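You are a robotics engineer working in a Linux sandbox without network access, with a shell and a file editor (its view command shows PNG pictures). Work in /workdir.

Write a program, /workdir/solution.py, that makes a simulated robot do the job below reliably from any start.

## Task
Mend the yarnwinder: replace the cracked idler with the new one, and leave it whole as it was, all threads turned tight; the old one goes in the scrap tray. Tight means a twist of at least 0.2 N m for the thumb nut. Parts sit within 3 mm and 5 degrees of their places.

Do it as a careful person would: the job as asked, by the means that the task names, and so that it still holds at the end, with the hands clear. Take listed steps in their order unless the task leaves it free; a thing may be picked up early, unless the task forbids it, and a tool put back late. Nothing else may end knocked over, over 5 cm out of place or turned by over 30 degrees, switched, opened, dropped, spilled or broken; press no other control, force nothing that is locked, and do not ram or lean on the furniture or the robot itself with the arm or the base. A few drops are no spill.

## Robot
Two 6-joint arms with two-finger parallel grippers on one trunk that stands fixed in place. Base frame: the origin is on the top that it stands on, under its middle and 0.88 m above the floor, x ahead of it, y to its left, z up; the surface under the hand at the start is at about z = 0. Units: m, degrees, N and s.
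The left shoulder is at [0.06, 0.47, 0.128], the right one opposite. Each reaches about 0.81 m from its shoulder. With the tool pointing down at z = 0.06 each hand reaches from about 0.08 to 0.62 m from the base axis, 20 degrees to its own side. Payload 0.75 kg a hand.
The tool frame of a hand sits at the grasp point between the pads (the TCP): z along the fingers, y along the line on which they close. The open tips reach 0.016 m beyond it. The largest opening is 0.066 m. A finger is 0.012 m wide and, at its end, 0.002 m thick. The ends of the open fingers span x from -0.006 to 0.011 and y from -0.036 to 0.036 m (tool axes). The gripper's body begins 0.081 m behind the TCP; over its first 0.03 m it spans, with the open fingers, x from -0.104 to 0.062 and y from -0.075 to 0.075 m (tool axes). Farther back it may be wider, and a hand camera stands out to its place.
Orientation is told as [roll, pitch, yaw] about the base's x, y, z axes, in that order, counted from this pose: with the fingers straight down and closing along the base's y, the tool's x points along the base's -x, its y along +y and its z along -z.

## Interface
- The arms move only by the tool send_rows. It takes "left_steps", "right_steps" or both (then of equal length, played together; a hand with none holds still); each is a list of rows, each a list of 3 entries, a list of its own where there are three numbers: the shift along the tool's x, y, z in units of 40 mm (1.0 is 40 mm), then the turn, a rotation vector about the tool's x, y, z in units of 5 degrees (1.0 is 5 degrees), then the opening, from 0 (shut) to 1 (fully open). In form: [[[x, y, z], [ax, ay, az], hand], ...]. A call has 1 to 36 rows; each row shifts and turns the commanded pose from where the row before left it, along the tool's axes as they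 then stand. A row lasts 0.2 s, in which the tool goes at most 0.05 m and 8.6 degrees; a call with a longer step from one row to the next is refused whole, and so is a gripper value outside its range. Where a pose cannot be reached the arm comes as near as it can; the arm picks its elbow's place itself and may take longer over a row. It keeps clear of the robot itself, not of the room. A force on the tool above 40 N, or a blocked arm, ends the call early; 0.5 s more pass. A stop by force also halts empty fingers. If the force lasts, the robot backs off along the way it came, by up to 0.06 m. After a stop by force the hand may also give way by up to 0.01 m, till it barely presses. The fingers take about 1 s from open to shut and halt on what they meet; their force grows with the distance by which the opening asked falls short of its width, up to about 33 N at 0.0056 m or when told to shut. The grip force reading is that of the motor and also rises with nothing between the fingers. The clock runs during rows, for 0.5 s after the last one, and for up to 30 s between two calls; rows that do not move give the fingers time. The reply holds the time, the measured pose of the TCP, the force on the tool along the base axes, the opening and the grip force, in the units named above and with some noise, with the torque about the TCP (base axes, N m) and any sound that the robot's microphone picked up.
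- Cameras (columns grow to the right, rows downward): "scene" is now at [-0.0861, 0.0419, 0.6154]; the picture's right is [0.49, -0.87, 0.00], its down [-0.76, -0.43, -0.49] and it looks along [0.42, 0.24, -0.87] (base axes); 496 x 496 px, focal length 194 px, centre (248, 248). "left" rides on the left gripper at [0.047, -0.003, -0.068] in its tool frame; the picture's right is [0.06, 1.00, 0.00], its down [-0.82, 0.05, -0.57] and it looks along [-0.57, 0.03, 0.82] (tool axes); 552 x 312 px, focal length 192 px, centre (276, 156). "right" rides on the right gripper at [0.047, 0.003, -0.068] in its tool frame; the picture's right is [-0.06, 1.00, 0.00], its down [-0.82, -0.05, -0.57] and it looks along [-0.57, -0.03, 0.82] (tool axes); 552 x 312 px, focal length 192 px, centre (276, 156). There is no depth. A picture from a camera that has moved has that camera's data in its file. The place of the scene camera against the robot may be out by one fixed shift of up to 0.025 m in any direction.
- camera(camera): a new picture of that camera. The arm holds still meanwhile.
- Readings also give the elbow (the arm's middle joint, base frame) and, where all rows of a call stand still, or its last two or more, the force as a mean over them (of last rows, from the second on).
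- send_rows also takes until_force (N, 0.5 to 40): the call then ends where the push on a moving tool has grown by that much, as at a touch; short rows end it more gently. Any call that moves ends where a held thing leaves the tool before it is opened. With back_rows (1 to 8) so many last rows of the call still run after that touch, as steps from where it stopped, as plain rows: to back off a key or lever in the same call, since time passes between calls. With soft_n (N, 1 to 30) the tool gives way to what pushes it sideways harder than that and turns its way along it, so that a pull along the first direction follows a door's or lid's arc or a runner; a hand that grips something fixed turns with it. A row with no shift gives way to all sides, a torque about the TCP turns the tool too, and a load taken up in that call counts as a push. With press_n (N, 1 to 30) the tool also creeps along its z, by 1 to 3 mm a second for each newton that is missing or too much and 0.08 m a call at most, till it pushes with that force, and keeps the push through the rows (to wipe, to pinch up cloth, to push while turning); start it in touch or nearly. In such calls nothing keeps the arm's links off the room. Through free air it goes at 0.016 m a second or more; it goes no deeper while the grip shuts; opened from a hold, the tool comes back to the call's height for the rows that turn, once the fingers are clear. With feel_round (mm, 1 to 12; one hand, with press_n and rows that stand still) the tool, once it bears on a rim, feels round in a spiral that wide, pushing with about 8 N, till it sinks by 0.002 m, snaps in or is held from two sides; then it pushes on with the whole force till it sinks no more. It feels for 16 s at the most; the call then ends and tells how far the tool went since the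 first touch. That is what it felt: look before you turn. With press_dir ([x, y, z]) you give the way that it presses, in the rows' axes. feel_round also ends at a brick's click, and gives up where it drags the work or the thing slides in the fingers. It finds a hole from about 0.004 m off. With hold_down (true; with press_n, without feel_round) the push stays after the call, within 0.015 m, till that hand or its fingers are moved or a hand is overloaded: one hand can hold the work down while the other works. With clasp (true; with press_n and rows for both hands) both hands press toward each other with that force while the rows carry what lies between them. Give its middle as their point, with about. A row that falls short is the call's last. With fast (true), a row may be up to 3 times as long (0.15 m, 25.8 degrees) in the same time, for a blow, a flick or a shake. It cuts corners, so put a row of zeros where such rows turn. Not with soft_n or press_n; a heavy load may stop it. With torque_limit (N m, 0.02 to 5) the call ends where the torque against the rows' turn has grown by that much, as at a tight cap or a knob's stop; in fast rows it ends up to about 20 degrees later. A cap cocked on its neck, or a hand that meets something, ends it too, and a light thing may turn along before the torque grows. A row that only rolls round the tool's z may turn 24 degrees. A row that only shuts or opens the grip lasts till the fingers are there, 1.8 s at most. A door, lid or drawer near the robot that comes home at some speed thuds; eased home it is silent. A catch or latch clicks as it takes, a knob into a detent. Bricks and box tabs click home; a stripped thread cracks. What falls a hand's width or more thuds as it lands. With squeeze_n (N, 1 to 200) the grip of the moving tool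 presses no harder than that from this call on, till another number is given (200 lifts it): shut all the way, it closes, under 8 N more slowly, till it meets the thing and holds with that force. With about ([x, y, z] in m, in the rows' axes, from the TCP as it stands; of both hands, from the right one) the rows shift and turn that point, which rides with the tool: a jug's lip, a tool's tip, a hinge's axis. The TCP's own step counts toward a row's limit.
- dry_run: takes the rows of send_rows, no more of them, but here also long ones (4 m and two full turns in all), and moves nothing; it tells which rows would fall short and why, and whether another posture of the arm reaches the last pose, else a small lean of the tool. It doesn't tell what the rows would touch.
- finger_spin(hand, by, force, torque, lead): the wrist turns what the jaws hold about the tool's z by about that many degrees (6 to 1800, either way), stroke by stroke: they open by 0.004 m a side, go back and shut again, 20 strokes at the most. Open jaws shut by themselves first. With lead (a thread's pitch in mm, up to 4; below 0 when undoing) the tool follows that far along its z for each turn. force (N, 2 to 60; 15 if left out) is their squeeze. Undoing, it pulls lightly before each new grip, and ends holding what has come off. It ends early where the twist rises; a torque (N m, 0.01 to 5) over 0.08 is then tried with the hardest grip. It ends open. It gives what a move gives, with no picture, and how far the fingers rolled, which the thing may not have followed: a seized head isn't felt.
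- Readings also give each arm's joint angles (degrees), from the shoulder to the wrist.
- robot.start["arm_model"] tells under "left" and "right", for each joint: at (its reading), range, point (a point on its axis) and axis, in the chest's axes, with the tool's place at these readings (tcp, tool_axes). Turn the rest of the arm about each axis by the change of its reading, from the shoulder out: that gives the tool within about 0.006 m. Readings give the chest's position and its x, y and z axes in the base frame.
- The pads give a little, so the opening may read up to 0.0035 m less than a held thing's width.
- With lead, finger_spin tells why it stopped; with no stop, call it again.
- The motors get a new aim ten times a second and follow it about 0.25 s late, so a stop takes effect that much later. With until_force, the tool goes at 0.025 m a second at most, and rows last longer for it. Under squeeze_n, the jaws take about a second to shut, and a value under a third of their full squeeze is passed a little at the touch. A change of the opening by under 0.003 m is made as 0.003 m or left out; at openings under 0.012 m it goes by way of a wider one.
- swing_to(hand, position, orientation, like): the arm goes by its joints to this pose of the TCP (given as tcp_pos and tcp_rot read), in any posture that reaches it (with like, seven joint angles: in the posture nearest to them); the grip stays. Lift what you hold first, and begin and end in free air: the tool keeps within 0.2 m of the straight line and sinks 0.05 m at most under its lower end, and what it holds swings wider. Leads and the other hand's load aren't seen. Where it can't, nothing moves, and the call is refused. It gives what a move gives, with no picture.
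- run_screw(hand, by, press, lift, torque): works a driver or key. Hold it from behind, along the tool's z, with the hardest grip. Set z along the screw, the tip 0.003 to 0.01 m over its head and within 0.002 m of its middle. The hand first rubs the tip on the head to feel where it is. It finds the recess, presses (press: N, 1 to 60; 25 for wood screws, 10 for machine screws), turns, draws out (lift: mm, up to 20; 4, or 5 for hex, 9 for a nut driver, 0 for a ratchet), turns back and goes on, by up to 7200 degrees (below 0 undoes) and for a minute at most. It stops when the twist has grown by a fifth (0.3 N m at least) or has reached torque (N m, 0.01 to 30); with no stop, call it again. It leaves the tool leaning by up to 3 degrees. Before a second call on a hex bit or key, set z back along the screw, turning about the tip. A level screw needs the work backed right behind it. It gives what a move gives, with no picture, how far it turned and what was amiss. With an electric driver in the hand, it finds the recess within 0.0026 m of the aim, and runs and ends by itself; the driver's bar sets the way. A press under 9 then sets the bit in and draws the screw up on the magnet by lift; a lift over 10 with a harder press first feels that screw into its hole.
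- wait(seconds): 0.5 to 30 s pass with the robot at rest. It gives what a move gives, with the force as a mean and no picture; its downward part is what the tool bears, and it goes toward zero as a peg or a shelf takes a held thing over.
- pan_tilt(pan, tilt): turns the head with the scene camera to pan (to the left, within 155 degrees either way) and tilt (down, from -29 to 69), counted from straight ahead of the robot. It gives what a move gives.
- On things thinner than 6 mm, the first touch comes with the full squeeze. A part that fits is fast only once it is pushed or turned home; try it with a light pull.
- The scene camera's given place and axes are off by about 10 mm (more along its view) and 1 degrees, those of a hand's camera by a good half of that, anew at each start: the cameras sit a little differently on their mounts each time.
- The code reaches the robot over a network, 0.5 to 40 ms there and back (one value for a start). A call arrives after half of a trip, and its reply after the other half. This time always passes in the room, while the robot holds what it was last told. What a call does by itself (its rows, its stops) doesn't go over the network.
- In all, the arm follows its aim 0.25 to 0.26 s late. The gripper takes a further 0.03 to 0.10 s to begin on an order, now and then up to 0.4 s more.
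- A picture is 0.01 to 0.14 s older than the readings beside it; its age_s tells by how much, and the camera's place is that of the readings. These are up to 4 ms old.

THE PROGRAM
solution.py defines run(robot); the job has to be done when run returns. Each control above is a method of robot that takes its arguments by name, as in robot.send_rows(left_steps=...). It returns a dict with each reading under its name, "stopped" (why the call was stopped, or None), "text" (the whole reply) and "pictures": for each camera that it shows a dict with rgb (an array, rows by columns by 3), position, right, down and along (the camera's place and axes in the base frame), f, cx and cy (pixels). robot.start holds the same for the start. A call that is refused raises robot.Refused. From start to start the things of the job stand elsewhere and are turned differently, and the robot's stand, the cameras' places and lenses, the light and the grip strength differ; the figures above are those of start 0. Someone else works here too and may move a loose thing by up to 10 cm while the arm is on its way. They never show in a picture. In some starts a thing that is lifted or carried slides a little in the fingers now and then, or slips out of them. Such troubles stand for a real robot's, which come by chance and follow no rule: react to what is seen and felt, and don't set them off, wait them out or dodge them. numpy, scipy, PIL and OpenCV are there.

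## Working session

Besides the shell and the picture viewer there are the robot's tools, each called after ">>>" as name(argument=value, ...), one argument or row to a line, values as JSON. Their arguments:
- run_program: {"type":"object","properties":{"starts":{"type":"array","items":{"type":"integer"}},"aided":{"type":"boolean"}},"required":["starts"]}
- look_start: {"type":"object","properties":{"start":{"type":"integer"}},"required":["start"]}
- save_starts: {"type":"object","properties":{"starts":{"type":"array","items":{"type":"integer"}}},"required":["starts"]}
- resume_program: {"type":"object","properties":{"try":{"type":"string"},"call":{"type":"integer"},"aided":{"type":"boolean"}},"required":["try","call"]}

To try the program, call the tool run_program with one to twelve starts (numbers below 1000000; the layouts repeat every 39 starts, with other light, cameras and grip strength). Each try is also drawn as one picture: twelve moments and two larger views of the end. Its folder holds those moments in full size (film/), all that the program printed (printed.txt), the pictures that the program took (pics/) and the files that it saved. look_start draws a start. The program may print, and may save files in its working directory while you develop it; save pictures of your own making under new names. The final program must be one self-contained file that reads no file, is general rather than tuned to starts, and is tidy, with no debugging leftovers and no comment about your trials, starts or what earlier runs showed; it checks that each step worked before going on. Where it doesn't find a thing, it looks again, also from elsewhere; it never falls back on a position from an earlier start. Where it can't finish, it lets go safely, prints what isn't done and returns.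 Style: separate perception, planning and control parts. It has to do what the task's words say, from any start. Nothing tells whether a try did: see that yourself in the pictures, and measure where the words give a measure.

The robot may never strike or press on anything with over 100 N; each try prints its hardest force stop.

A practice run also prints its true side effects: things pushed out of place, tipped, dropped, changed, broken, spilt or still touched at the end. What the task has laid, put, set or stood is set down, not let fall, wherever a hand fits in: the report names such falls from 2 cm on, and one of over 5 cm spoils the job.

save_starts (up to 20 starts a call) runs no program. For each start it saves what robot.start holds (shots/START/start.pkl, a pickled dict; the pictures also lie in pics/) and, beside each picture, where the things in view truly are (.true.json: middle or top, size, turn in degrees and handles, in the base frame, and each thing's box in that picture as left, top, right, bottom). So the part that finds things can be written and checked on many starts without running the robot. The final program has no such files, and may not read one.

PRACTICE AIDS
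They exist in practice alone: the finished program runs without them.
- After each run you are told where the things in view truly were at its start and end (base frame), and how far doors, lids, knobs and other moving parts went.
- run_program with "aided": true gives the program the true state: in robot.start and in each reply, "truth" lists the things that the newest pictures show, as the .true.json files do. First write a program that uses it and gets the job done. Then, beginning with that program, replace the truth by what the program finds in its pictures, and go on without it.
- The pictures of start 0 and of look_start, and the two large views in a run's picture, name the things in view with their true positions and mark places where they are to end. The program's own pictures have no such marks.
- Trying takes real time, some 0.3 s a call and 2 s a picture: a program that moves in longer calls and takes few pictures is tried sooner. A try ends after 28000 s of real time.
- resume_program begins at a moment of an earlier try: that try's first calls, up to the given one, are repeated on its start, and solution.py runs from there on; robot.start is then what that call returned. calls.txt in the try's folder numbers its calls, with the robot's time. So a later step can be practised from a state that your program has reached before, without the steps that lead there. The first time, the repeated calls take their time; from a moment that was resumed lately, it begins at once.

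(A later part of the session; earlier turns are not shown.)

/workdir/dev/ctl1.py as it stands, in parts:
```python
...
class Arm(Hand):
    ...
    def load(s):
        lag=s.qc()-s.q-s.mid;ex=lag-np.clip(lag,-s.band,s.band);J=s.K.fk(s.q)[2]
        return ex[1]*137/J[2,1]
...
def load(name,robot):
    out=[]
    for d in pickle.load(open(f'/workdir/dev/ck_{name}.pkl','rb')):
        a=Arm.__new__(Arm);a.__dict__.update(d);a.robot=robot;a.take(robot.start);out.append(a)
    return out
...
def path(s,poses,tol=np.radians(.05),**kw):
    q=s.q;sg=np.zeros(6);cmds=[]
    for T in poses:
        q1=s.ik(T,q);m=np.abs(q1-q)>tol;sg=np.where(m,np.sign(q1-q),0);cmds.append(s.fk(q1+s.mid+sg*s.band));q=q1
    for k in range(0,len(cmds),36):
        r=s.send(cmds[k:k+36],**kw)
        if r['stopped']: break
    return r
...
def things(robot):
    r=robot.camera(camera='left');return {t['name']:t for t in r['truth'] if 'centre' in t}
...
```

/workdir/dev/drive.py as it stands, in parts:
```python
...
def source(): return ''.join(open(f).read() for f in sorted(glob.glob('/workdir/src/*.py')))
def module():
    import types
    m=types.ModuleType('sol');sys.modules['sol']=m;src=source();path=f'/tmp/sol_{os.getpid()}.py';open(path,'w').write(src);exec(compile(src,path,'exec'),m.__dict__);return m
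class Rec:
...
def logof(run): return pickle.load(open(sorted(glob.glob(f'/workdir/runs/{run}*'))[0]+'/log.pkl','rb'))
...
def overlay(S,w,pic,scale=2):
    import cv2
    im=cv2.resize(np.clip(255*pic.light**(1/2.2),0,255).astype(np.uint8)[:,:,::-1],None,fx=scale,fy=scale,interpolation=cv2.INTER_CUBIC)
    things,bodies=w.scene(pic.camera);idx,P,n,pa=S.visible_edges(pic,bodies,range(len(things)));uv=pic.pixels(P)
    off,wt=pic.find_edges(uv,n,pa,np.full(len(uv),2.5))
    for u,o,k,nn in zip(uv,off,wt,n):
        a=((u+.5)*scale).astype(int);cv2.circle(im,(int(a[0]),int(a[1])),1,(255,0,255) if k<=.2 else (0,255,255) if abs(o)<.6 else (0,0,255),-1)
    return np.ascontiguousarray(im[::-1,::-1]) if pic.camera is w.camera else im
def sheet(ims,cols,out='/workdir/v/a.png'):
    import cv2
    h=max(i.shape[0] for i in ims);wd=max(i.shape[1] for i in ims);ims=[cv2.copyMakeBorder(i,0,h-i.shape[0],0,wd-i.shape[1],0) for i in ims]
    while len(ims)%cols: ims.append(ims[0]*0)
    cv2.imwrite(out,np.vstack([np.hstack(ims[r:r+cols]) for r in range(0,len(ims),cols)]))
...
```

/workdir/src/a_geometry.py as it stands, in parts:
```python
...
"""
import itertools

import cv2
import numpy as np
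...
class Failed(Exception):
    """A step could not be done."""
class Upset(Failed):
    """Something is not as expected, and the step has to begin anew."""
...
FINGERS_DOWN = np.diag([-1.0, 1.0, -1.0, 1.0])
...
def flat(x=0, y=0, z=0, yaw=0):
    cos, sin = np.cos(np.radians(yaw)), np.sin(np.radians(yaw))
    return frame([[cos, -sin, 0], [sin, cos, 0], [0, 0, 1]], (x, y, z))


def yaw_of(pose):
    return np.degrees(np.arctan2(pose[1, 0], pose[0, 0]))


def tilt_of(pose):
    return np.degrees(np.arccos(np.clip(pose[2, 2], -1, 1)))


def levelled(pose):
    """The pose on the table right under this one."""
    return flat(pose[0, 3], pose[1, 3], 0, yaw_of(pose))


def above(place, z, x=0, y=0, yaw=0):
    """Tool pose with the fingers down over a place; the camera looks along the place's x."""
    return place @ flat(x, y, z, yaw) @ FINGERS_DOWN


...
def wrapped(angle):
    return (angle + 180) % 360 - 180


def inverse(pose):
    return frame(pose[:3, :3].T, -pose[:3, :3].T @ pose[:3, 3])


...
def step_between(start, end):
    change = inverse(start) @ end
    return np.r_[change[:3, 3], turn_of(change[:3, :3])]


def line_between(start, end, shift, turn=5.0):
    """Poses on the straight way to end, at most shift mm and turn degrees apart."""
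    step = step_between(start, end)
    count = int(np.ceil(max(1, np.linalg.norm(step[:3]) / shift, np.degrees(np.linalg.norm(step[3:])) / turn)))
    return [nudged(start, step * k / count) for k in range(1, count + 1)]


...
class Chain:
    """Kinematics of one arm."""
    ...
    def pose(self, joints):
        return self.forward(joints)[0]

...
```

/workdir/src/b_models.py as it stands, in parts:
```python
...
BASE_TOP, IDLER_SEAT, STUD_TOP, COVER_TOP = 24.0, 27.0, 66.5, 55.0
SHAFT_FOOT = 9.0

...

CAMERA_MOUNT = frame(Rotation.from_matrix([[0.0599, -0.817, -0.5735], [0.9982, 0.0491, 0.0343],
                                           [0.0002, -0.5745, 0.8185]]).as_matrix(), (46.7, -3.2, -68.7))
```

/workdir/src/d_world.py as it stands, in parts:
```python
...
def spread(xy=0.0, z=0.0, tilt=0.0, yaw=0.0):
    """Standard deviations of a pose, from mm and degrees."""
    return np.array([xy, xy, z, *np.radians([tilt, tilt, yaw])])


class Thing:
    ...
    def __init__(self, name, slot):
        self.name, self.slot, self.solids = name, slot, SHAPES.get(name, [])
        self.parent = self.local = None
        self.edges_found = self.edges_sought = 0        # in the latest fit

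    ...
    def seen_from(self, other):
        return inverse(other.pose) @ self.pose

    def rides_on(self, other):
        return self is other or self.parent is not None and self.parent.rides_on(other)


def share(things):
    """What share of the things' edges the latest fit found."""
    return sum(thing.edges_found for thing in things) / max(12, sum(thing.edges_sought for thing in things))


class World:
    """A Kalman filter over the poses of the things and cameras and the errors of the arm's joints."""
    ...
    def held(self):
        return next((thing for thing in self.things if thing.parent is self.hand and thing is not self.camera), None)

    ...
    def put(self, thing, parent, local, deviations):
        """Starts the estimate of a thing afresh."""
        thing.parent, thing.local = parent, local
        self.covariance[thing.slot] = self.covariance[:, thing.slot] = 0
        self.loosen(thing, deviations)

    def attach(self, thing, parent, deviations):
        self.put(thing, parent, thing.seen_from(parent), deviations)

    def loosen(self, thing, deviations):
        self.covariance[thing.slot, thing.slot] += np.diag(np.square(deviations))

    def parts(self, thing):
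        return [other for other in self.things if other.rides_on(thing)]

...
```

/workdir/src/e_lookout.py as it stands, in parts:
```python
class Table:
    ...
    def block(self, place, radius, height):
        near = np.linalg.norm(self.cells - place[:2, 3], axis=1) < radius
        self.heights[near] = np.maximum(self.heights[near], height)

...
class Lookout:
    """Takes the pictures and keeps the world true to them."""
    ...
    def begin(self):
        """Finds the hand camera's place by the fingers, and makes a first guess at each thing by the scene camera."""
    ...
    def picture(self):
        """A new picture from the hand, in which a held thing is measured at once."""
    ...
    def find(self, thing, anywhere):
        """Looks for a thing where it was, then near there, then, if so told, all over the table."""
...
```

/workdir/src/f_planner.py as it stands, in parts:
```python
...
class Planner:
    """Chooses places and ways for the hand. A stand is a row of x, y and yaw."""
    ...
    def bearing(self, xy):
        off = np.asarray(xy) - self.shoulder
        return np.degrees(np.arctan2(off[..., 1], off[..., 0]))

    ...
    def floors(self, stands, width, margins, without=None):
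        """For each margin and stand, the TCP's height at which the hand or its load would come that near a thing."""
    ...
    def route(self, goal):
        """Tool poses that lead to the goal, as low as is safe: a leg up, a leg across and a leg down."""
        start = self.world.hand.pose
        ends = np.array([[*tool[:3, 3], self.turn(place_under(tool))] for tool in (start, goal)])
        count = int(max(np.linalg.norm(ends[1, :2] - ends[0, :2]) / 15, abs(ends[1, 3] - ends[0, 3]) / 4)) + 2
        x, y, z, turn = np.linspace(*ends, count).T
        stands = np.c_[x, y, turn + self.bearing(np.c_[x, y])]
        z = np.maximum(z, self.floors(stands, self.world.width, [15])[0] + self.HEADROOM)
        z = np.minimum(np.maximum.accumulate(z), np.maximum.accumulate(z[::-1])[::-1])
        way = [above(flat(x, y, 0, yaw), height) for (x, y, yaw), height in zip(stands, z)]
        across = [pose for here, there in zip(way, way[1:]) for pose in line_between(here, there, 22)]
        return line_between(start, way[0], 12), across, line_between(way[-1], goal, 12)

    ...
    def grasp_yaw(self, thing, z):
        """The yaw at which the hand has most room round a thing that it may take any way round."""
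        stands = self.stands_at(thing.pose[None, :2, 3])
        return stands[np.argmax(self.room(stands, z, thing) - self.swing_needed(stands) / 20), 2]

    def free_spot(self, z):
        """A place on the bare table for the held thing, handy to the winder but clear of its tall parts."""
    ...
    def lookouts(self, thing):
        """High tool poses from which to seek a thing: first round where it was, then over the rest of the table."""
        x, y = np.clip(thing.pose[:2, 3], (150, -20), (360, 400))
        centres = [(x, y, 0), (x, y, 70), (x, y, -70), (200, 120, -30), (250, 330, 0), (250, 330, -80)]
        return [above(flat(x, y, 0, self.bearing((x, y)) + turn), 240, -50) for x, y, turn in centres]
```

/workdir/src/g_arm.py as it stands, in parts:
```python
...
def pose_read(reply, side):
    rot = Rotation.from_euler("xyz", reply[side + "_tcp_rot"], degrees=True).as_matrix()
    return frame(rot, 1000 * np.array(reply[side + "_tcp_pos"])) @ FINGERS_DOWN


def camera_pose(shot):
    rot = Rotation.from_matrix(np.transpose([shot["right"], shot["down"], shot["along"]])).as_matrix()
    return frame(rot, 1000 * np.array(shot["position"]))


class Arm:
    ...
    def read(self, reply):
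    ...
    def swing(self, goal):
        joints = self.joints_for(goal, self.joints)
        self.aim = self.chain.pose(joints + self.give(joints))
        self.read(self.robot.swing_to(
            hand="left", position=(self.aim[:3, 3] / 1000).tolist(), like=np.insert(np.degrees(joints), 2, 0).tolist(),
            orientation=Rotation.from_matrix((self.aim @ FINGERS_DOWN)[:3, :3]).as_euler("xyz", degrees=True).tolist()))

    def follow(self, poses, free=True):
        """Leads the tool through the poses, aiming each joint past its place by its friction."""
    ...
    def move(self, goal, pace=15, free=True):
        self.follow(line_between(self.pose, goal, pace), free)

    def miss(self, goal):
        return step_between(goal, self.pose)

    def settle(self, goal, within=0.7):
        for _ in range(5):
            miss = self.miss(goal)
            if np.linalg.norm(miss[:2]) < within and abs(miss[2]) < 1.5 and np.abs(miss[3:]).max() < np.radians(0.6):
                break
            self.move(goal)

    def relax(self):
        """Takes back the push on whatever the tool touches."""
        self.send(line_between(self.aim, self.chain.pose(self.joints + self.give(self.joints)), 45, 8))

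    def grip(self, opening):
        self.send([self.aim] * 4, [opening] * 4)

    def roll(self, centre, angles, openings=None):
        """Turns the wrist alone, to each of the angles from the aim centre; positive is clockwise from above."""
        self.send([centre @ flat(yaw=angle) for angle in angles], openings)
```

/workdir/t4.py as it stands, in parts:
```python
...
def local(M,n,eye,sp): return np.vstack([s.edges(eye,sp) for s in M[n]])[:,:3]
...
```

```bash
cd /workdir; python3 - <<'E'
p='src/a_geometry.py';s=open(p).read()
s=s.replace("import itertools\n","import itertools\nfrom collections import namedtuple\n")
open(p,'w').write(s)
p='src/b_models.py';s=open(p).read()
s=s.replace('''CAMERA_MOUNT =''','''PERIODS = {"tray": 180, "nut": 1, "cone": 1, "old idler": 1, "new idler": 1}    # degrees; 1 for what is round

FULL_OPENING = 66.0
Grip = namedtuple("Grip", "x z width opening weight")   # the TCP in the thing's frame, the held width, the opening, N
GRIPS = {"nut": Grip(0, 21, 26.5, 0.54, 0.5), "cover": Grip(-14, 61.5, 53, 1, 4.4), "crank": Grip(0, 88, 21, 0.6, 0),
         "old idler": Grip(0, 19.5, 48, 1, 0.4), "new idler": Grip(0, 19.5, 48, 1, 0.4)}

CAMERA_MOUNT =''')
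s=s.replace('SHAFT_FOOT = 9.0','SHAFT_FOOT, THREAD_TOP = 9.0, 62.0')
open(p,'w').write(s)
p='src/d_world.py';s=open(p).read()
s=s.replace('''        self.parent = self.local = None
''','''        self.period, self.grip = PERIODS.get(name, 360), GRIPS.get(name)
        self.parent = self.local = None
''')
open(p,'w').write(s)
p='src/f_planner.py';s=open(p).read()
s=s.replace('''        """Tool poses that lead to the goal, as low as is safe: a leg up, a leg across and a leg down."""''','''        """Tool poses that lead to the goal in three legs: up, across and down. A load is kept as low as is safe."""''')
s=s.replace('''        z = np.maximum(z, self.floors(stands, self.world.width, [15])[0] + self.HEADROOM)
        z = np.minimum(np.maximum.accumulate(z), np.maximum.accumulate(z[::-1])[::-1])
''','''        floors = self.floors(stands, self.world.width, [15])[0] + self.HEADROOM
        z = np.maximum(floors, z.min() if self.world.held else max(z.max(), floors.max()))
        z = np.minimum(np.maximum.accumulate(z), np.maximum.accumulate(z[::-1])[::-1])
''')
open(p,'w').write(s)
E
cat > src/h_job.py <<'E'
# ======================================================================================================
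# Control: the job
# ======================================================================================================

class Hands:
    """Finding, taking and placing things."""

    def __init__(self, robot):
        start = robot.start
        chain = Chain(start["arm_model"]["left"], start["chest position"])
        self.robot, self.world = robot, World(chain, camera_pose(start["pictures"]["scene"]))
        self.arm, self.lookout = Arm(robot, self.world), Lookout(robot, self.world)
        self.planner = Planner(self.world, self.lookout.table)

    def travel(self, goal):
        up, across, down = self.planner.route(goal)
        self.arm.follow(up)
        self.arm.follow(across)
        self.arm.follow(down)

    def rise(self, by):
        self.arm.move(flat(z=by) @ self.arm.pose, 8, free=False)

    def locate(self, thing, view):
        """Finds a thing from this view, or else from higher up and from elsewhere."""
        for number, view in enumerate([view] + self.planner.lookouts(thing)):
            self.travel(view)
            if self.lookout.find(thing, anywhere=number > 0):
                return
        raise Failed(f"the {thing.name} was not found")

    def look(self, thing, slack=0.5):
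        if not self.lookout.confirm(self.lookout.picture(), thing, slack):
            raise Upset(f"the {thing.name} is not where it was")

    def grasp(self, thing, lift=0):
        return above(thing.pose, thing.grip.z + lift, thing.grip.x)

    def face(self, thing):
        """Turns a round thing's frame the way the hand is to take it."""
        if thing.period == 1 and thing.parent is None:
            thing.local = flat(*thing.pose[:3, 3], self.planner.grasp_yaw(thing, thing.pose[2, 3] + thing.grip.z))

    def reach(self, thing):
        """Brings the open fingers round a thing."""
        arm, whole = self.arm, self.world.base if thing.rides_on(self.world.base) else thing
        self.face(thing)
        self.locate(whole, self.grasp(thing, 100))
        self.face(thing)
        arm.grip(thing.grip.opening if whole is not thing else 1)
        self.travel(self.grasp(thing, 25))
        self.look(whole, 2)
        arm.settle(self.grasp(thing, 22), 1.2)
        arm.move(self.grasp(thing), 6)
        self.centre(thing, whole)

    def centre(self, thing, whole):
        self.look(whole)
        self.arm.settle(self.grasp(thing))
        self.arm.relax()

    def lift(self, thing):
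        """Shuts the fingers on a thing and lifts it a little."""
        arm, world = self.arm, self.world
        arm.grip(0)
        if abs(arm.width - thing.grip.width) > 5:
            arm.grip(1)
            raise Upset(f"the fingers missed the {thing.name}")
        world.attach(thing, world.hand, spread(1.5, 0.7, 1, thing.period > 1))
        arm.load = thing.grip.weight
        arm.move(flat(z=12) @ arm.pose, 3, free=False)
        if thing is world.cover:
            for part in (world.crank, world.cone):
                world.loosen(part, spread(0.5, 1.5, 2))
        self.lookout.picture()

    def holding(self, place):
        """The tool pose that puts the held thing there."""
        return place @ inverse(self.world.held.local)

    def release(self, parent, local, deviations, opening=1):
        thing, self.arm.load = self.world.held, 0
        self.arm.relax()
        self.world.put(thing, parent, local, deviations)
        self.arm.grip(opening)

    def set_down(self, place, parent=None, opening=1):
        """Lowers the held thing till it stands on the place, which is given on the parent, and lets go."""
        arm, thing = self.arm, self.world.held
        surface = place if parent is None else parent.pose @ place
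        arm.move(self.holding(surface @ flat(z=5)), 5)
        for depth in (4, 8, 12):
            arm.move(self.holding(surface @ flat(z=-depth)), 2, free=False)
            height = thing.pose[2, 3] - surface[2, 3]
            if height > 2.5 - depth:
                break
        if height > 7:
            self.lookout.table.block(surface, 40, surface[2, 3] + height)
            raise Upset(f"something is under the {thing.name}")
        self.release(parent, place, spread(5, 0.1, 0.05), opening)
        self.rise(25)
        self.look(parent or thing, 2)

    def lay_aside(self):
        spot = self.planner.free_spot(self.world.held.grip.z)
        self.travel(self.holding(spot @ flat(z=20)))
        self.lookout.picture()
        self.set_down(spot)


class Job(Hands):
    """The steps of the repair. Each goes on from the state that it finds, so that it can be begun anew."""

    ATTEMPTS = 6
    STROKE = 20             # degrees each way; the fingers must miss the cone
    TIGHT = 0.27            # N m, over the twist of the running nut

    def survey(self):
        world, arm = self.world, self.arm
        if not world.base.known:
            self.lookout.begin()
        if np.linalg.norm(pose_read(self.robot.start, "right")[:2, 3] - world.base.pose[:2, 3]) < 400:
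            self.robot.swing_to(hand="right", position=[0.3, -0.42, 0.33], orientation=[0, 0, 0])
        view = above(world.base.pose, 265, -60)
        arm.swing(view)
        self.locate(world.base, view)
        for x, z, yaw in ((-40, 220, 40), (-40, 220, -40), (-110, 170, 0)):
            arm.move(above(world.base.pose, z, x, yaw=yaw), 25)
            self.look(world.base)
        self.crank_yaw = yaw_of(world.crank.seen_from(world.base))
        for thing, turn in ((world.tray, -25), (world.new, 25)):
            xy = thing.pose[:2, 3]
            self.locate(thing, above(flat(*xy, 0, self.planner.bearing(xy) + turn), 180, -30))

    def take(self, thing):
        if self.world.held is not thing:
            self.reach(thing)
            if thing is self.world.nut and thing.parent is self.world.base:
                self.undo_nut()
            self.lift(thing)

    # ---- the nut

    @property
    def nut_gap(self):
        return self.world.nut.local[2, 3] - COVER_TOP

    def strokes(self, sense, count):
        """Turns the nut, in with sense 1 and out with -1, and measures it again."""
        arm, centre, opening = self.arm, self.arm.aim, self.world.nut.grip.opening
        stroke = sense * self.STROKE * np.array([-1, -1, -1, -1, -1, 0, 1, 1, 1, 1, 0, -1])
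        arm.roll(centre, stroke[:1])
        arm.roll(centre, np.tile(stroke, count), ([0] * 8 + [opening] * 4) * count)
        self.measure_nut(centre)

    def measure_nut(self, centre):
        self.arm.roll(centre, [0])
        self.world.loosen(self.world.nut, spread(z=1.5))
        self.centre(self.world.nut, self.world.base)

    def undo_nut(self):
        for _ in range(12):
            last = self.nut_gap > THREAD_TOP - COVER_TOP - 0.6
            self.strokes(-1, 6 if last else 9)
            if last:
                return
        raise Failed("the nut does not come off")

    def tighten_nut(self):
        """Turns the nut in steps till its twist has risen enough."""
        arm, twists, opening = self.arm, [], self.world.nut.grip.opening
        centre = arm.aim
        for _ in range(25):
            angle = -self.STROKE
            arm.roll(centre, [angle])
            arm.grip(0)
            while angle < self.STROKE:
                running = np.median(twists) if len(twists) > 3 else 0.1
                angle += 10 if arm.twist < running + 0.07 else 3
                arm.roll(centre, [angle] * 3)
                twists.append(arm.twist)
                if arm.twist > running + self.TIGHT:
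                    print(f"nut tightened with {arm.twist:.2f} N m")
                    arm.relax()
                    arm.grip(opening)
                    return
            arm.grip(opening)
            arm.roll(centre, [0])
        raise Upset("the nut does not get tight")

    # ---- fitting parts

    def insert(self, seat, catches):
        """Puts the held thing on the stud, down to the seat. catches are the heights over it where it may stick."""
        arm, world, thing = self.arm, self.world, self.world.held

        def over(lift, x=0, y=0, yaw=0):
            return self.holding(world.base.pose @ flat(x, y, seat + lift, yaw))

        def passes(catch):
            works = thing is world.cover
            wiggles = [[over(catch - 6, size * np.cos(phase), size * np.sin(phase), works * 2 * size * np.sin(2 * phase))
                        for phase in np.arange(12) * np.pi / 6] + [over(catch - 6)] for size in (0.8, 1.5, 2.2)]
            for way in [line_between(arm.pose, over(catch - 6), 2)] + wiggles:
                arm.follow(way, free=False)
                if thing.seen_from(world.base)[2, 3] - seat < catch - 2.5:
                    return True
            return False

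        self.locate(world.base, over(max(55, catches[0] + 40)))
        for _ in range(4):
            self.travel(over(catches[0] + 34))
            for yaw in (30, -30) if thing is world.cover else ():
                arm.move(over(catches[0] + 34, yaw=yaw))
                self.look(world.base)
            for lift in (catches[0] + 30, catches[0] + 6):
                arm.move(over(lift), 6)
                self.look(world.base)
            arm.settle(over(catches[0] + 3), 0.45)
            if all(passes(catch) for catch in catches):
                break
        else:
            raise Upset(f"the {thing.name} does not go on")
        arm.move(over(-2), 3, free=False)
        self.release(world.base, flat(z=seat), spread(0.3, 3, 0.3, 0.3 * (thing.period > 1)), thing.grip.opening)
        self.look(world.base)
        if share([thing]) < 0.5 or abs(thing.local[2, 3] - seat) > 1.5:
            raise Upset(f"the {thing.name} is not home")

    # ---- the steps

    def remove_nut(self):
        self.take(self.world.nut)
        self.lay_aside()

    def park_works(self):
        arm, world = self.arm, self.world
        self.take(world.cover)
        self.locate(world.tray, self.holding(world.tray.pose @ self.planner.stance() @ flat(z=60)))
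        stance = self.planner.stance()

        def over(lift, yaw=0):
            return self.holding(world.tray.pose @ stance @ flat(z=lift, yaw=yaw))

        self.travel(over(45))
        for yaw in (25, -25):
            arm.move(over(45, yaw))
            self.look(world.tray)
        arm.move(over(40))
        arm.settle(over(30), 1)
        arm.move(over(-2), 2, free=False)
        self.release(None, world.tray.pose @ stance, spread(3, 2, 2, 2))
        for part in (world.crank, world.cone):
            world.loosen(part, spread(1, 1.5, 4))
        self.rise(25)
        self.look(world.cover)

    def remove_old_idler(self):
        self.take(self.world.old)
        self.lay_aside()

    def fit_new_idler(self):
        self.take(self.world.new)
        self.insert(IDLER_SEAT, (STUD_TOP - IDLER_SEAT, 27))

    def refit_works(self):
        self.take(self.world.cover)
        self.insert(0, (20.5, BASE_TOP - SHAFT_FOOT))

    def set_crank(self):
        arm, world, crank = self.arm, self.world, self.world.crank
        for _ in range(5):
            self.locate(world.base, above(world.base.pose, 170, -110))
            world.loosen(crank, spread(0.5, 1, 1, 15))
            self.look(world.base)
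            off = wrapped(yaw_of(crank.seen_from(world.base)) - self.crank_yaw)
            if abs(off) < 2:
                return
            self.reach(crank)
            centre = arm.aim
            arm.grip(0)
            arm.roll(centre, np.linspace(0, off, int(abs(off) / 4) + 2))
            arm.grip(crank.grip.opening)
            crank.local = crank.local @ flat(yaw=-off)
        raise Upset("the crank does not stay as it was")

    def refit_nut(self):
        nut = self.world.nut
        if nut.parent is self.world.base:
            self.reach(nut)
        else:
            self.take(nut)
            self.insert(THREAD_TOP, (STUD_TOP - THREAD_TOP,))
            self.centre(nut, self.world.base)
        for _ in range(12):
            if self.nut_gap < 1:
                return self.tighten_nut()
            self.strokes(1, int(np.clip((self.nut_gap - 0.7) * 7, 1, 9)))
        raise Upset("the nut does not take the thread")

    def scrap_old_idler(self):
        world = self.world
        self.take(world.old)
        places = [flat(z=4, yaw=yaw) for yaw in (0, 180)]
        place = min(places, key=lambda place: abs(self.planner.turn(world.tray.pose @ place)))
        self.locate(world.tray, self.holding(world.tray.pose @ place @ flat(z=70)))
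        self.travel(self.holding(world.tray.pose @ place @ flat(z=36)))
        self.look(world.tray, 2)
        self.set_down(place, world.tray, 0.95)

    def persist(self, step):
        for _ in range(self.ATTEMPTS):
            try:
                return step()
            except Dropped as trouble:
                print(trouble)
                self.lose()
            except Upset as trouble:
                print(trouble)
                self.rise(30)
        raise Failed("it went wrong again and again")

    def lose(self):
        thing, self.arm.load = self.world.held, 0
        self.world.put(thing, None, levelled(thing.pose), Lookout.STANDING)
        self.arm.grip(1)

    def steps(self):
        return [self.survey, self.remove_nut, self.park_works, self.remove_old_idler, self.fit_new_idler,
                self.refit_works, self.set_crank, self.refit_nut, self.scrap_old_idler, self.set_crank]


def run(robot):
    job = Job(robot)
    for step in job.steps():
        job.persist(step)
    job.rise(60)
E
cat >> dev/drive.py <<'E'

# ---- tracing of the job, checkpoints, replay
import time,io,copy
def trace(S,robot,out):
    """logs estimates (and truth, if aided) to a file"""
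    f=open(out,'w',buffering=1);T0=time.time()
    def P(*a): print(f'[{len(robot.log)-1}]',*a,file=f)
    def hook(cls,name,after):
        g=getattr(cls,name)
        def h(self,*a,**k):
            r=g(self,*a,**k);after(self,r,*a,**k);return r
        setattr(cls,name,h)
    v=lambda T:np.r_[T[:3,3],S.yaw_of(T),S.tilt_of(T)].round(1)
    cf=S.Lookout.confirm
    def confirm(self,pic,thing,slack):
        w=self.world;b=thing.seen_from(w.hand);ag=[];A=w.agreement
        w.agreement=lambda *a:(ag.append(A(*a)),ag[-1])[1]
        try: r=cf(self,pic,thing,slack)
        finally: del w.agreement
        d=S.step_between(b,thing.seen_from(w.hand));tcp=S.inverse(thing.pose)@w.hand.pose@S.FINGERS_DOWN
        P('  look',thing.name,'OK' if r else 'NO',' '.join(f'{t.name[:3]}{t.edges_found}/{t.edges_sought}' for t in w.parts(thing)+[w.hand]),'ag',np.round(ag,2),'d',(d*[1,1,1,57,57,57]).round(1)[[0,1,2,5]],'tcp',v(tcp),
          *([f'nut {w.nut.local[2,3]:.2f}'] if w.nut.parent is thing else []),*([f'crank {S.yaw_of(w.crank.local):.1f}'] if w.crank.rides_on(thing) else []))
        if S.KEEP is not None: S.KEEP.append((len(robot.log)-1,overlay(S,w,pic,1.4)))
        return r
    S.Lookout.confirm=confirm;S.KEEP=None
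    def ml(self,r,pic):
        w=self.world;t=w.held;P('  load',t.name,' '.join(f'{t.name[:3]}{t.edges_found}/{t.edges_sought}' for t in w.parts(t)),v(S.FINGERS_DOWN@t.local),'w',round(w.width,1))
    hook(S.Lookout,'measure_load',ml)
    def fo(self,r,poses,free=True):
        if not free:
            w=self.world;P('  push miss',self.miss(poses[-1])[:3].round(1),'held z',round(w.held.pose[2,3],1) if w.held else '')
    hook(S.Arm,'follow',fo)
    hook(S.Arm,'settle',lambda self,r,goal,within=.7:P('  settle',(self.miss(goal)*[1,1,1,57,57,57]).round(1),'droop',np.degrees(self.droop).round(1)))
    hook(S.Arm,'roll',lambda self,r,c,angles,o=None:len(angles)==3 and P('  roll',angles[0],'twist',self.twist,'lag',np.degrees(self.lag[5]).round(2),'w',round(self.width,1)))
    hook(S.Planner,'route',lambda self,r,goal:P('  route to',v(goal@S.FINGERS_DOWN),'z',*[round(r[1][k][2,3]) for k in (0,len(r[1])//2,-1)],'rows',*map(len,r)))
    ps=S.Job.persist
    def persist(self,step):
        P('STEP',step.__name__,'clock',robot.log[-1][2]['clock'],'real',round(time.time()-T0))
        ck=dict(world=self.world,table=self.lookout.table,arm={k:x for k,x in self.arm.__dict__.items() if k not in('robot',)},job={k:x for k,x in self.__dict__.items() if k not in('robot','world','arm','lookout','planner')})
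        pickle.dump(ck,open(f'ck_{step.__name__}_{len(robot.log)-1+getattr(robot,"first",0)}.pkl','wb'))
        return ps(self,step)
    S.Job.persist=persist
    S.print=lambda *a:(P('PRINT',*a),print(f'[{len(robot.log)-1}]',*a))
    return P
def restore(S,robot,path):
    ck=pickle.load(open(path,'rb'));j=S.Job.__new__(S.Job);j.__dict__.update(ck['job']);j.robot=robot;j.world=ck['world']
    j.arm=S.Arm.__new__(S.Arm);j.arm.__dict__.update(ck['arm']);j.arm.robot=robot
    j.lookout=S.Lookout(robot,j.world);j.lookout.table=ck['table'];j.planner=S.Planner(j.world,j.lookout.table);return j
class Replay:
    class End(BaseException): pass
    class Refused(Exception): pass
    def __init__(s,log): s.all=log;s.start=log[0][2];s.k=0
    def __getattr__(s,n):
        def g(**kw):
            s.k+=1
            if s.k>=len(s.all) or s.all[s.k][0]!=n: raise s.End(f'replay ends at {s.k} ({n})')
            return s.all[s.k][2]
        return g
E
cat > solution.py <<'E'
import sys; sys.path.insert(0,'/workdir/dev')
from drive import *
S=module()
@wrap
def run(robot):
    open('src.py','w').write(source());trace(S,robot,'trace.txt');S.run(robot)
E
cat > t5.py <<'E'
import sys; sys.path.insert(0,'dev')
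from drive import *
import os;os.makedirs('/tmp/rp',exist_ok=True)
S=module();log=logof(sys.argv[1]);os.chdir('/tmp/rp');r=Rec(Replay(log));trace(S,r,'/tmp/rp/trace.txt')
if len(sys.argv)>2: S.KEEP=[]
try: S.run(r)
except Replay.End as e: print(e)
finally:
    if S.KEEP: pickle.dump(S.KEEP,open('/tmp/rp/keep.pkl','wb'))
E
python3 t5.py 027_start1; cat /tmp/rp/trace.txt
```

```text
[0] STEP survey clock 0.0 real 0Traceback (most recent call last):
  File "/workdir/t5.py", line 6, in <module>
    try: S.run(r)
         ~~~~~^^^
  File "/tmp/sol_4759.py", line 1321, in run
    job.persist(step)
    ~~~~~~~~~~~^^^^^^
  File "/workdir/dev/drive.py", line 81, in persist
    pickle.dump(ck,open(f'ck_{step.__name__}_{len(robot.log)-1+getattr(robot,"first",0)}.pkl','wb'))
                                              ~~~~~~~~~~~~~~~~^~~~~~~~~~~~~~~~~~~~~~~~~
TypeError: unsupported operand type(s) for +: 'int' and 'function'
```

```bash
cd /workdir; rm -rf .git; wc -l src/*; sed -i 's/+getattr(robot,"first",0)}/}/' dev/drive.py; python3 t5.py 027_start1; cat /tmp/rp/trace.txt
```

```text
  143 src/a_geometry.py
  160 src/b_models.py
  125 src/c_pictures.py
  218 src/d_world.py
  100 src/e_lookout.py
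  130 src/f_planner.py
  109 src/g_arm.py
  337 src/h_job.py
 1322 total
replay ends at 2 (send_rows)
[0] STEP survey clock 0.0 real 0
[1]   route to [248.7 184.2 265.  -84.    0. ] z 271 271 271 rows 3 6 1
```

>>> run_program(
  starts=[0],
  aided=true,
)

```text
start 0: the program crashed; ended at 40 s after 19 calls; force stops 0; side effects: none; picture: runs/028_start0/film.png
truly, at the start (base frame, m): yarnwinder base middle [0.306, 0.093, 0.059], turned -69.0 degrees; drive wheel middle [0.282, 0.155, 0.043], turned -69.0 degrees; new idler middle [0.215, 0.28, 0.008], turned -80.0 degrees; wheel cover middle [0.3, 0.108, 0.051], turned -69.0 degrees; thumb nut middle [0.302, 0.103, 0.062], turned -69.0 degrees; winder crank middle [0.274, 0.176, 0.087], turned -69.0 degrees; winding cone middle [0.319, 0.06, 0.099], turned -69.0 degrees; cracked idler middle [0.302, 0.103, 0.035], turned -69.0 degrees; scrap tray top [0.348, 0.327, 0.004], turned -82.0 degrees; scrap tray middle [0.348, 0.327, 0.014], turned -82.0 degrees; bag sealer plug middle [0.393, -0.57, 0.085], turned -90.0 degrees; stapler arm middle [0.25, 0.499, 0.041], turned to -0.0 degrees (shut 0.0, open 9.0); paste pot middle [0.51, 0.4, 0.015], turned -90.0 degrees; stapler middle [0.25, 0.5, 0.016], turned -90.0 degrees; mount board card middle [0.45, 0.52, 0.002], turned -90.0 degrees; kitchen scale tare button middle [0.214, -0.425, 0.019], slid to -0.0 (shut 0.0, open 0.002)
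truly, at the end (base frame, m): yarnwinder base middle [0.306, 0.093, 0.059], turned -69.0 degrees; new idler middle [0.215, 0.28, 0.008], turned -80.0 degrees; wheel cover middle [0.3, 0.108, 0.051], turned -69.0 degrees; thumb nut middle [0.302, 0.103, 0.062], turned -69.0 degrees; winder crank middle [0.274, 0.176, 0.087], turned -69.0 degrees; winding cone middle [0.319, 0.06, 0.099], turned -69.0 degrees; scrap tray top [0.348, 0.327, 0.004], turned -82.0 degrees; scrap tray middle [0.348, 0.327, 0.014], turned -82.0 degrees; stapler arm middle [0.25, 0.499, 0.041], turned to -0.0 degrees (shut 0.0, open 9.0); stapler middle [0.25, 0.5, 0.016], turned -90.0 degrees; bag sealer plug middle [0.393, -0.57, 0.085], turned -90.0 degrees; kitchen scale tare button middle [0.214, -0.425, 0.019], slid to -0.0 (shut 0.0, open 0.002); kitchen scale middle [0.3, -0.37, 0.009], turned -90.0 degrees; paste pot middle [0.51, 0.4, 0.015], turned -90.0 degrees; yarnwinder leaflet middle [0.53, 0.145, 0.133], turned -90.0 degrees; mount board card middle [0.45, 0.52, 0.002], turned -90.0 degrees
truly, parts that move: stapler arm turns from 0 (shut) to 9 (open) degrees: -0 at the start, -0 to -0 on the way, -0 at the end; kitchen scale tare button slides from 0 (shut) to 2 (open) mm: -0 at the start, -0 to -0 on the way, -0 at the end
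Traceback (most recent call last):
  File "/workdir/dev/drive.py", line 19, in run
    try: main(robot)
         ~~~~^^^^^^^
  File "solution.py", line 6, in run
    open('src.py','w').write(source());trace(S,robot,'trace.txt');S.run(robot)
                                                                  ~~~~~^^^^^^^
  File "/tmp/sol_4802.py", line 1321, in run
    job.persist(step)
    ~~~~~~~~~~~^^^^^^
  File "/workdir/dev/drive.py", line 79, in persist
    P('STEP',step.__name__,'clock',robot.log[-1][2]['clock'],'real',round(time.time()-T0))
                                   ~~~~~~~~~~~~~~~~^^^^^^^^^
KeyError: 'clock'
```

```bash
cd /workdir; cat runs/028_start0/trace.txt; sed -i "s/robot.log\[-1\]\[2\]\['clock'\]/robot.log[-1][2].get('clock')/" dev/drive.py
```

```text
[0] STEP survey clock 0.0 real 0
[1]   route to [305.5 160.6 265.  -72.    0. ] z 271 271 271 rows 1 1 1
[5]   look base NO bas10/121 cov7/85 cra0/33 con7/41 nut0/23 old0/0 han164/167 ag [] d [0. 0. 0. 0.] tcp [-59.8  -0.9 266.1   0.    0.2] nut 55.00 crank 0.0
[5]   look base OK bas81/121 cov74/74 cra46/47 con37/40 nut10/22 old0/0 han165/167 ag [0.75] d [ 4.1 -2.4  6.5  2.8] tcp [-56.6  30.  264.1  -2.8   3.8] nut 55.00 crank -0.3
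[7]   look base OK bas64/92 cov92/94 cra29/32 con23/24 nut14/26 old4/4 han139/166 ag [0.78] d [0.4 0.4 0.4 0.2] tcp [-39.6  -1.3 213.3  39.5   1.2] nut 54.99 crank -0.2
[9]   look base OK bas70/95 cov68/68 cra39/41 con31/36 nut13/25 old0/0 han158/164 ag [0.75] d [-0.  -1.5  0.3 -0.5] tcp [-37.9   1.  216.5 -39.3   0.5] nut 54.99 crank -0.2
[11]   look base OK bas106/169 cov88/92 cra38/40 con32/43 nut8/23 old0/0 han151/166 ag [0.76] d [ 0.4  0.4 -0.1  0.4] tcp [-108.7    0.7  168.1   -0.7    0.3] nut 54.98 crank -0.2
[11]   route to [353.9 351.3 180.  -49.3   0. ] z 271 271 271 rows 9 13 8
[15]   look tray NO tra10/84 han147/165 ag [] d [0. 0. 0. 0.] tcp [  24.3   19.2  179.3 -138.9    0.2]
[15]   look tray OK tra45/56 han146/164 ag [0.69] d [ 0.1  1.2 -1.   3. ] tcp [  27.   -14.1  180.3 -145.     0.2]
[15]   route to [212.1 289.7 180.  -21.8   0. ] z 271 271 271 rows 8 14 8
[19]   look new idler NO new13/85 han146/163 ag [] d [0. 0. 0. 0.] tcp [-29.4  11.  179.1 -21.8   0.2]
[19]   look new idler OK new90/90 han144/160 ag [0.73] d [-0.   0.2  1.3 -0. ] tcp [ -3.2  13.2 177.8  -6.8   0.3]
```

>>> run_program(
  starts=[0],
  aided=true,
)

```text
start 0: the program crashed; ended at 356 s after 183 calls; force stops 0; side effects: none; picture: runs/029_start0/film.png
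truly, at the start (base frame, m): yarnwinder base middle [0.306, 0.093, 0.059], turned -69.0 degrees; drive wheel middle [0.282, 0.155, 0.043], turned -69.0 degrees; new idler middle [0.215, 0.28, 0.008], turned -80.0 degrees; wheel cover middle [0.3, 0.108, 0.051], turned -69.0 degrees; thumb nut middle [0.302, 0.103, 0.062], turned -69.0 degrees; winder crank middle [0.274, 0.176, 0.087], turned -69.0 degrees; winding cone middle [0.319, 0.06, 0.099], turned -69.0 degrees; cracked idler middle [0.302, 0.103, 0.035], turned -69.0 degrees; scrap tray top [0.348, 0.327, 0.004], turned -82.0 degrees; scrap tray middle [0.348, 0.327, 0.014], turned -82.0 degrees; bag sealer plug middle [0.393, -0.57, 0.085], turned -90.0 degrees; stapler arm middle [0.25, 0.499, 0.041], turned to -0.0 degrees (shut 0.0, open 9.0); paste pot middle [0.51, 0.4, 0.015], turned -90.0 degrees; stapler middle [0.25, 0.5, 0.016], turned -90.0 degrees; mount board card middle [0.45, 0.52, 0.002], turned -90.0 degrees; kitchen scale tare button middle [0.214, -0.425, 0.019], slid to -0.0 (shut 0.0, open 0.002)
truly, at the end (base frame, m): yarnwinder base middle [0.306, 0.094, 0.059], turned -69.0 degrees; new idler middle [0.215, 0.28, 0.008], turned -80.0 degrees; wheel cover middle [0.3, 0.109, 0.051], turned -69.0 degrees; thumb nut middle [0.172, 0.071, 0.007], turned 48.0 degrees; winding cone middle [0.319, 0.06, 0.099], turned -69.0 degrees; carded fat quarter middle [0.25, -0.14, 0.008], turned 0.0 degrees; bag sealer plug middle [0.393, -0.57, 0.085], turned -90.0 degrees; rolled tape measure middle [0.39, -0.15, 0.009], turned 90.0 degrees; scrap tray middle [0.348, 0.327, 0.014], turned -82.0 degrees; kitchen scale tare button middle [0.214, -0.425, 0.019], slid to -0.0 (shut 0.0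, open 0.002); kitchen scale middle [0.3, -0.37, 0.009], turned -90.0 degrees; yarnwinder leaflet middle [0.53, 0.145, 0.133], turned -90.0 degrees; bag sealer cord middle [0.256, -0.704, 0.007]; weaving frame base middle [0.56, -0.457, 0.053], turned -89.0 degrees; stapler middle [0.25, 0.5, 0.016], turned -90.0 degrees; button blank middle [0.566, -0.103, 0.009], turned 90.0 degrees
truly, parts that move: stapler arm turns from 0 (shut) to 9 (open) degrees: -0 at the start, -0 to -0 on the way, -0 at the end; kitchen scale tare button slides from 0 (shut) to 2 (open) mm: -0 at the start, -0 to -0 on the way, -0 at the end
[113] the nut is not where it was
[130] the nut is not where it was
[142] the nut is not where it was
[152] the nut is not where it was
[169] the nut is not where it was
[182] the nut is not where it was
Traceback (most recent call last):
  File "/workdir/dev/drive.py", line 19, in run
    try: main(robot)
         ~~~~^^^^^^^
  File "solution.py", line 6, in run
    open('src.py','w').write(source());trace(S,robot,'trace.txt');S.run(robot)
                                                                  ~~~~~^^^^^^^
  File "/tmp/sol_4838.py", line 1321, in run
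    job.persist(step)
    ~~~~~~~~~~~^^^^^^
  File "/workdir/dev/drive.py", line 82, in persist
    return ps(self,step)
  File "/tmp/sol_4838.py", line 1306, in persist
    raise Failed("it went wrong again and again")
sol.Failed: it went wrong again and again
```

```bash
cd /workdir; sed -n '20,200p' runs/029_start0/trace.txt | cut -c1-175 | head -110; python3 t5.py 029_start0 k | tail -1; python3 - <<'E'
import sys; sys.path.insert(0,'/workdir/dev')
from drive import *
K=pickle.load(open('/tmp/rp/keep.pkl','rb'));print([k for k,_ in K]);d=dict(K);ks=list(d)
sheet([d[k] for k in (ks[7],ks[10],ks[16],113,ks[ks.index(113)+1],130)],2)
E
```

```text
[33]   look base OK bas69/85 cov76/76 cra10/10 con32/46 nut30/41 old0/0 han152/161 ag [0.64] d [ 0.6 -0.3  0.7 -0.1] tcp [-1.6 -0.2 78.4 -0.   0.3] nut 54.99 crank -0.3
[35]   settle [-0.   0.  -0.5 -0.  -0.1 -0. ] droop [ 0.1 -1.2 -0.4  0.   0.1  0.1]
[42]   look base OK bas68/86 cov75/76 cra9/9 con34/46 nut34/45 old0/0 han150/161 ag [0.68] d [0.1 0.1 0.4 1.2] tcp [-0.2  0.7 77.2 -1.7  0.1] nut 56.14 crank -0.3
[44]   settle [-0.5  0.  -1.5  0.   0.1  0.1] droop [ 0.1 -1.2 -0.4  0.   0.1  0.2]
[51]   look base OK bas66/86 cov75/75 cra30/30 con35/47 nut34/45 old0/0 han151/159 ag [0.68] d [-0.2 -0.   0.  -0.2] tcp [ 1.2  0.3 79.7 -0.5  0.2] nut 57.26 crank -0.3
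[55]   settle [ 0.2  0.2 -1.   0.1  0.1  0.1] droop [ 0.1 -1.2 -0.6  0.   0.1  0.2]
[62]   look base OK bas65/84 cov76/76 cra9/9 con32/46 nut40/47 old0/0 han153/160 ag [0.7] d [ 0.   0.1  0.1 -0. ] tcp [ 0.7  0.8 81.5 -0.6  0.2] nut 58.57 crank -0.3
[63]   settle [ 0.2 -0.2  0.  -0.  -0.1  0.2] droop [ 0.1 -1.2 -0.7  0.   0.1  0.2]
[70]   look base OK bas65/86 cov72/73 cra33/33 con34/47 nut41/45 old0/0 han155/160 ag [0.64] d [ 0.1 -0.1  0.2 -0.7] tcp [ 0.7  0.5 82.1  0.3  0.4] nut 59.80 crank -0.3
[71]   settle [-0.2  0.5 -0.8  0.  -0.1 -0.2] droop [ 0.1 -1.2 -0.7  0.   0.1  0.2]
[78]   look base OK bas66/85 cov76/76 cra31/31 con37/49 nut41/46 old0/0 han152/160 ag [0.68] d [-0.2  0.3 -0.1  0.2] tcp [ 1.7  1.1 84.6 -0.6  0.5] nut 60.67 crank -0.3
[83]   settle [-0.3 -0.8 -1.2  0.1 -0.1 -0. ] droop [ 0.1 -1.2 -0.8  0.   0.1  0.3]
[90]   look base OK bas65/84 cov74/74 cra28/28 con33/48 nut42/46 old0/0 han150/161 ag [0.64] d [ 0.1 -0.4  0.1  0.4] tcp [ 2.  -0.3 86.  -0.8  0.5] nut 62.34 crank -0.3
[92]   settle [-0.1 -0.5 -0.3  0.2  0.   0.1] droop [ 0.1 -1.2 -0.6  0.   0.1  0.3]
[98]   look base OK bas71/86 cov71/72 cra32/32 con40/48 nut35/46 old0/0 han149/161 ag [0.66] d [-0.3  0.2 -0.   0.1] tcp [ 0.8 -0.  85.5 -0.5  0.3] nut 62.28 crank -0.3
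[99]   settle [-0.1  0.4  0.1 -0.1 -0.2  0. ] droop [ 0.1 -1.2 -0.7  0.   0.2  0.3]
[102]   push miss [-1.9  0.8 -1.1] held z 75.4
[103]   load nut nut24/45 [  0.1  -0.3 -22.1   0.1   0. ] w 26.1
[103]   route to [160.3  65.1  42.1 -91.3   0. ] z 167 86 42 rows 7 13 1
[107]   load nut nut17/44 [  0.1  -0.3 -22.1   0.1   0. ] w 26.1
[109]   push miss [ 0.4 -0.6 -4. ] held z -0.0
[112]   push miss [-0.8 -0.7  0.9] held z 
[113]   look nut NO nut37/39 han163/166 ag [0.42] d [0. 0. 0. 0.] tcp [ 0.4 -1.1 46.3  0.4  0.1]
[113] PRINT the nut is not where it was
[114]   push miss [ 0.5  0.1 -1.1] held z 
[114]   route to [160.   65.  121.  -91.2   0. ] z 121 121 121 rows 4 1 1
[118]   look nut OK nut29/30 han151/165 ag [0.46] d [-0.   0.6 -0.   0. ] tcp [  0.6  -2.1 122.9   0.2   0.3]
[119]   route to [160.4  65.   46.  -91.1   0. ] z 123 123 123 rows 1 1 7
[123]   look nut OK nut33/38 han162/166 ag [0.43] d [ 0.3 -1.  -0.1 -0. ] tcp [-0.9 -0.1 46.1 -0.1  0.1]
[128]   settle [-0.5 -0.2  0.2  0.   0.   0.1] droop [-0.  -0.9 -0.5  0.   0.1  0. ]
[130]   look nut NO nut39/46 han165/166 ag [0.39] d [0. 0. 0. 0.] tcp [-1.7 -1.  20.4 -0.   0.5]
[130] PRINT the nut is not where it was
[131]   push miss [-0.3 -0.2  1.6] held z 
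[131]   route to [159.5  64.6 121.  -91.2   0. ] z 121 121 121 rows 7 1 1
[135]   look nut OK nut29/30 han152/164 ag [0.46] d [-0.4  0.7 -0.   0. ] tcp [  0.7  -0.3 121.4   0.    0.1]
[136]   route to [160.2  65.   46.  -91.1   0. ] z 121 121 121 rows 1 1 7
[140]   look nut OK nut36/39 han163/166 ag [0.43] d [-0.  -0.6 -0.  -0. ] tcp [-0.7  1.  42.9 -0.2  0.2]
[140]   settle [ 0.7  1.   0.1  0.2 -0.1  0.2] droop [-0.  -0.9 -1.   0.   0.2  0.1]
[142]   look nut NO nut34/47 han161/166 ag [0.36] d [0. 0. 0. 0.] tcp [ 0.5  0.5 22.2 -0.2  0.2]
[142] PRINT the nut is not where it was
[143]   push miss [-0.  -1.   1.6] held z 
[143]   route to [159.6  65.1 121.  -91.2   0. ] z 121 121 121 rows 6 1 1
[147]   look nut OK nut29/30 han154/164 ag [0.46] d [0.4 1.  0.  0. ] tcp [ -0.7  -0.4 120.3  -0.    0.1]
[148]   route to [160.6  64.7  46.  -91.1   0. ] z 121 121 121 rows 1 1 7
[152]   look nut NO nut36/38 han161/166 ag [0.42] d [0. 0. 0. 0.] tcp [ 0.3 -0.  45.9 -0.1  0.3]
[152] PRINT the nut is not where it was
[153]   push miss [-1.   0.3  0.1] held z 
[153]   route to [160.6  64.7 121.  -91.1   0. ] z 121 121 121 rows 4 1 1
[157]   look nut OK nut29/30 han153/164 ag [0.47] d [-0.5  0.   0.   0. ] tcp [ -0.6  -1.1 120.5   0.1   0.3]
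[158]   route to [160.6  65.2  46.  -91.1   0. ] z 121 121 121 rows 1 1 7
[162]   look nut OK nut33/38 han161/166 ag [0.42] d [ 0.3 -1.  -0.1 -0. ] tcp [-2.1  1.8 46.5 -0.1  0.1]
[167]   settle [-0.   0.5 -0.4 -0.1  0.  -0.1] droop [ 0.  -0.8 -1.   0.   0.2 -0. ]
[169]   look nut NO nut41/46 han162/166 ag [0.37] d [0. 0. 0. 0.] tcp [-0.6 -0.3 22.9 -0.   0.1]
[169] PRINT the nut is not where it was
[170]   push miss [-1.   0.6  1. ] held z 
[170]   route to [159.7  64.8 121.  -91.2   0. ] z 121 121 121 rows 6 1 1
[174]   look nut OK nut30/30 han153/165 ag [0.47] d [0.1 0.9 0.  0. ] tcp [  1.2  -1.3 121.9  -0.1   0.4]
[175]   route to [160.5  64.8  46.  -91.1   0. ] z 122 122 122 rows 1 1 7
[179]   look nut OK nut35/38 han163/166 ag [0.44] d [ 0.1 -0.8 -0.1 -0. ] tcp [-1.3  1.3 47.2  0.2  0.2]
[180]   settle [-0.4 -0.6 -0.5 -0.  -0.3  0. ] droop [-0.  -0.6 -1.1  0.   0.2 -0. ]
[182]   look nut NO nut37/47 han164/166 ag [0.36] d [0. 0. 0. 0.] tcp [-0.3  0.4 19.3 -0.2  0.2]
[182] PRINT the nut is not where it was
[183]   push miss [-0.7  0.6 -0. ] held z 
[182] the nut is not where it was
[5, 5, 7, 9, 11, 15, 15, 19, 19, 23, 28, 33, 42, 51, 62, 70, 78, 90, 98, 113, 118, 123, 130, 135, 140, 142, 147, 152, 157, 162, 169, 174, 179, 182]Traceback (most recent call last):
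  File "/workdir/t5.py", line 6, in <module>
    try: S.run(r)
         ~~~~~^^^
  File "/tmp/sol_4960.py", line 1321, in run
    job.persist(step)
    ~~~~~~~~~~~^^^^^^
  File "/workdir/dev/drive.py", line 82, in persist
    return ps(self,step)
  File "/tmp/sol_4960.py", line 1306, in persist
    raise Failed("it went wrong again and again")
sol.Failed: it went wrong again and again
```

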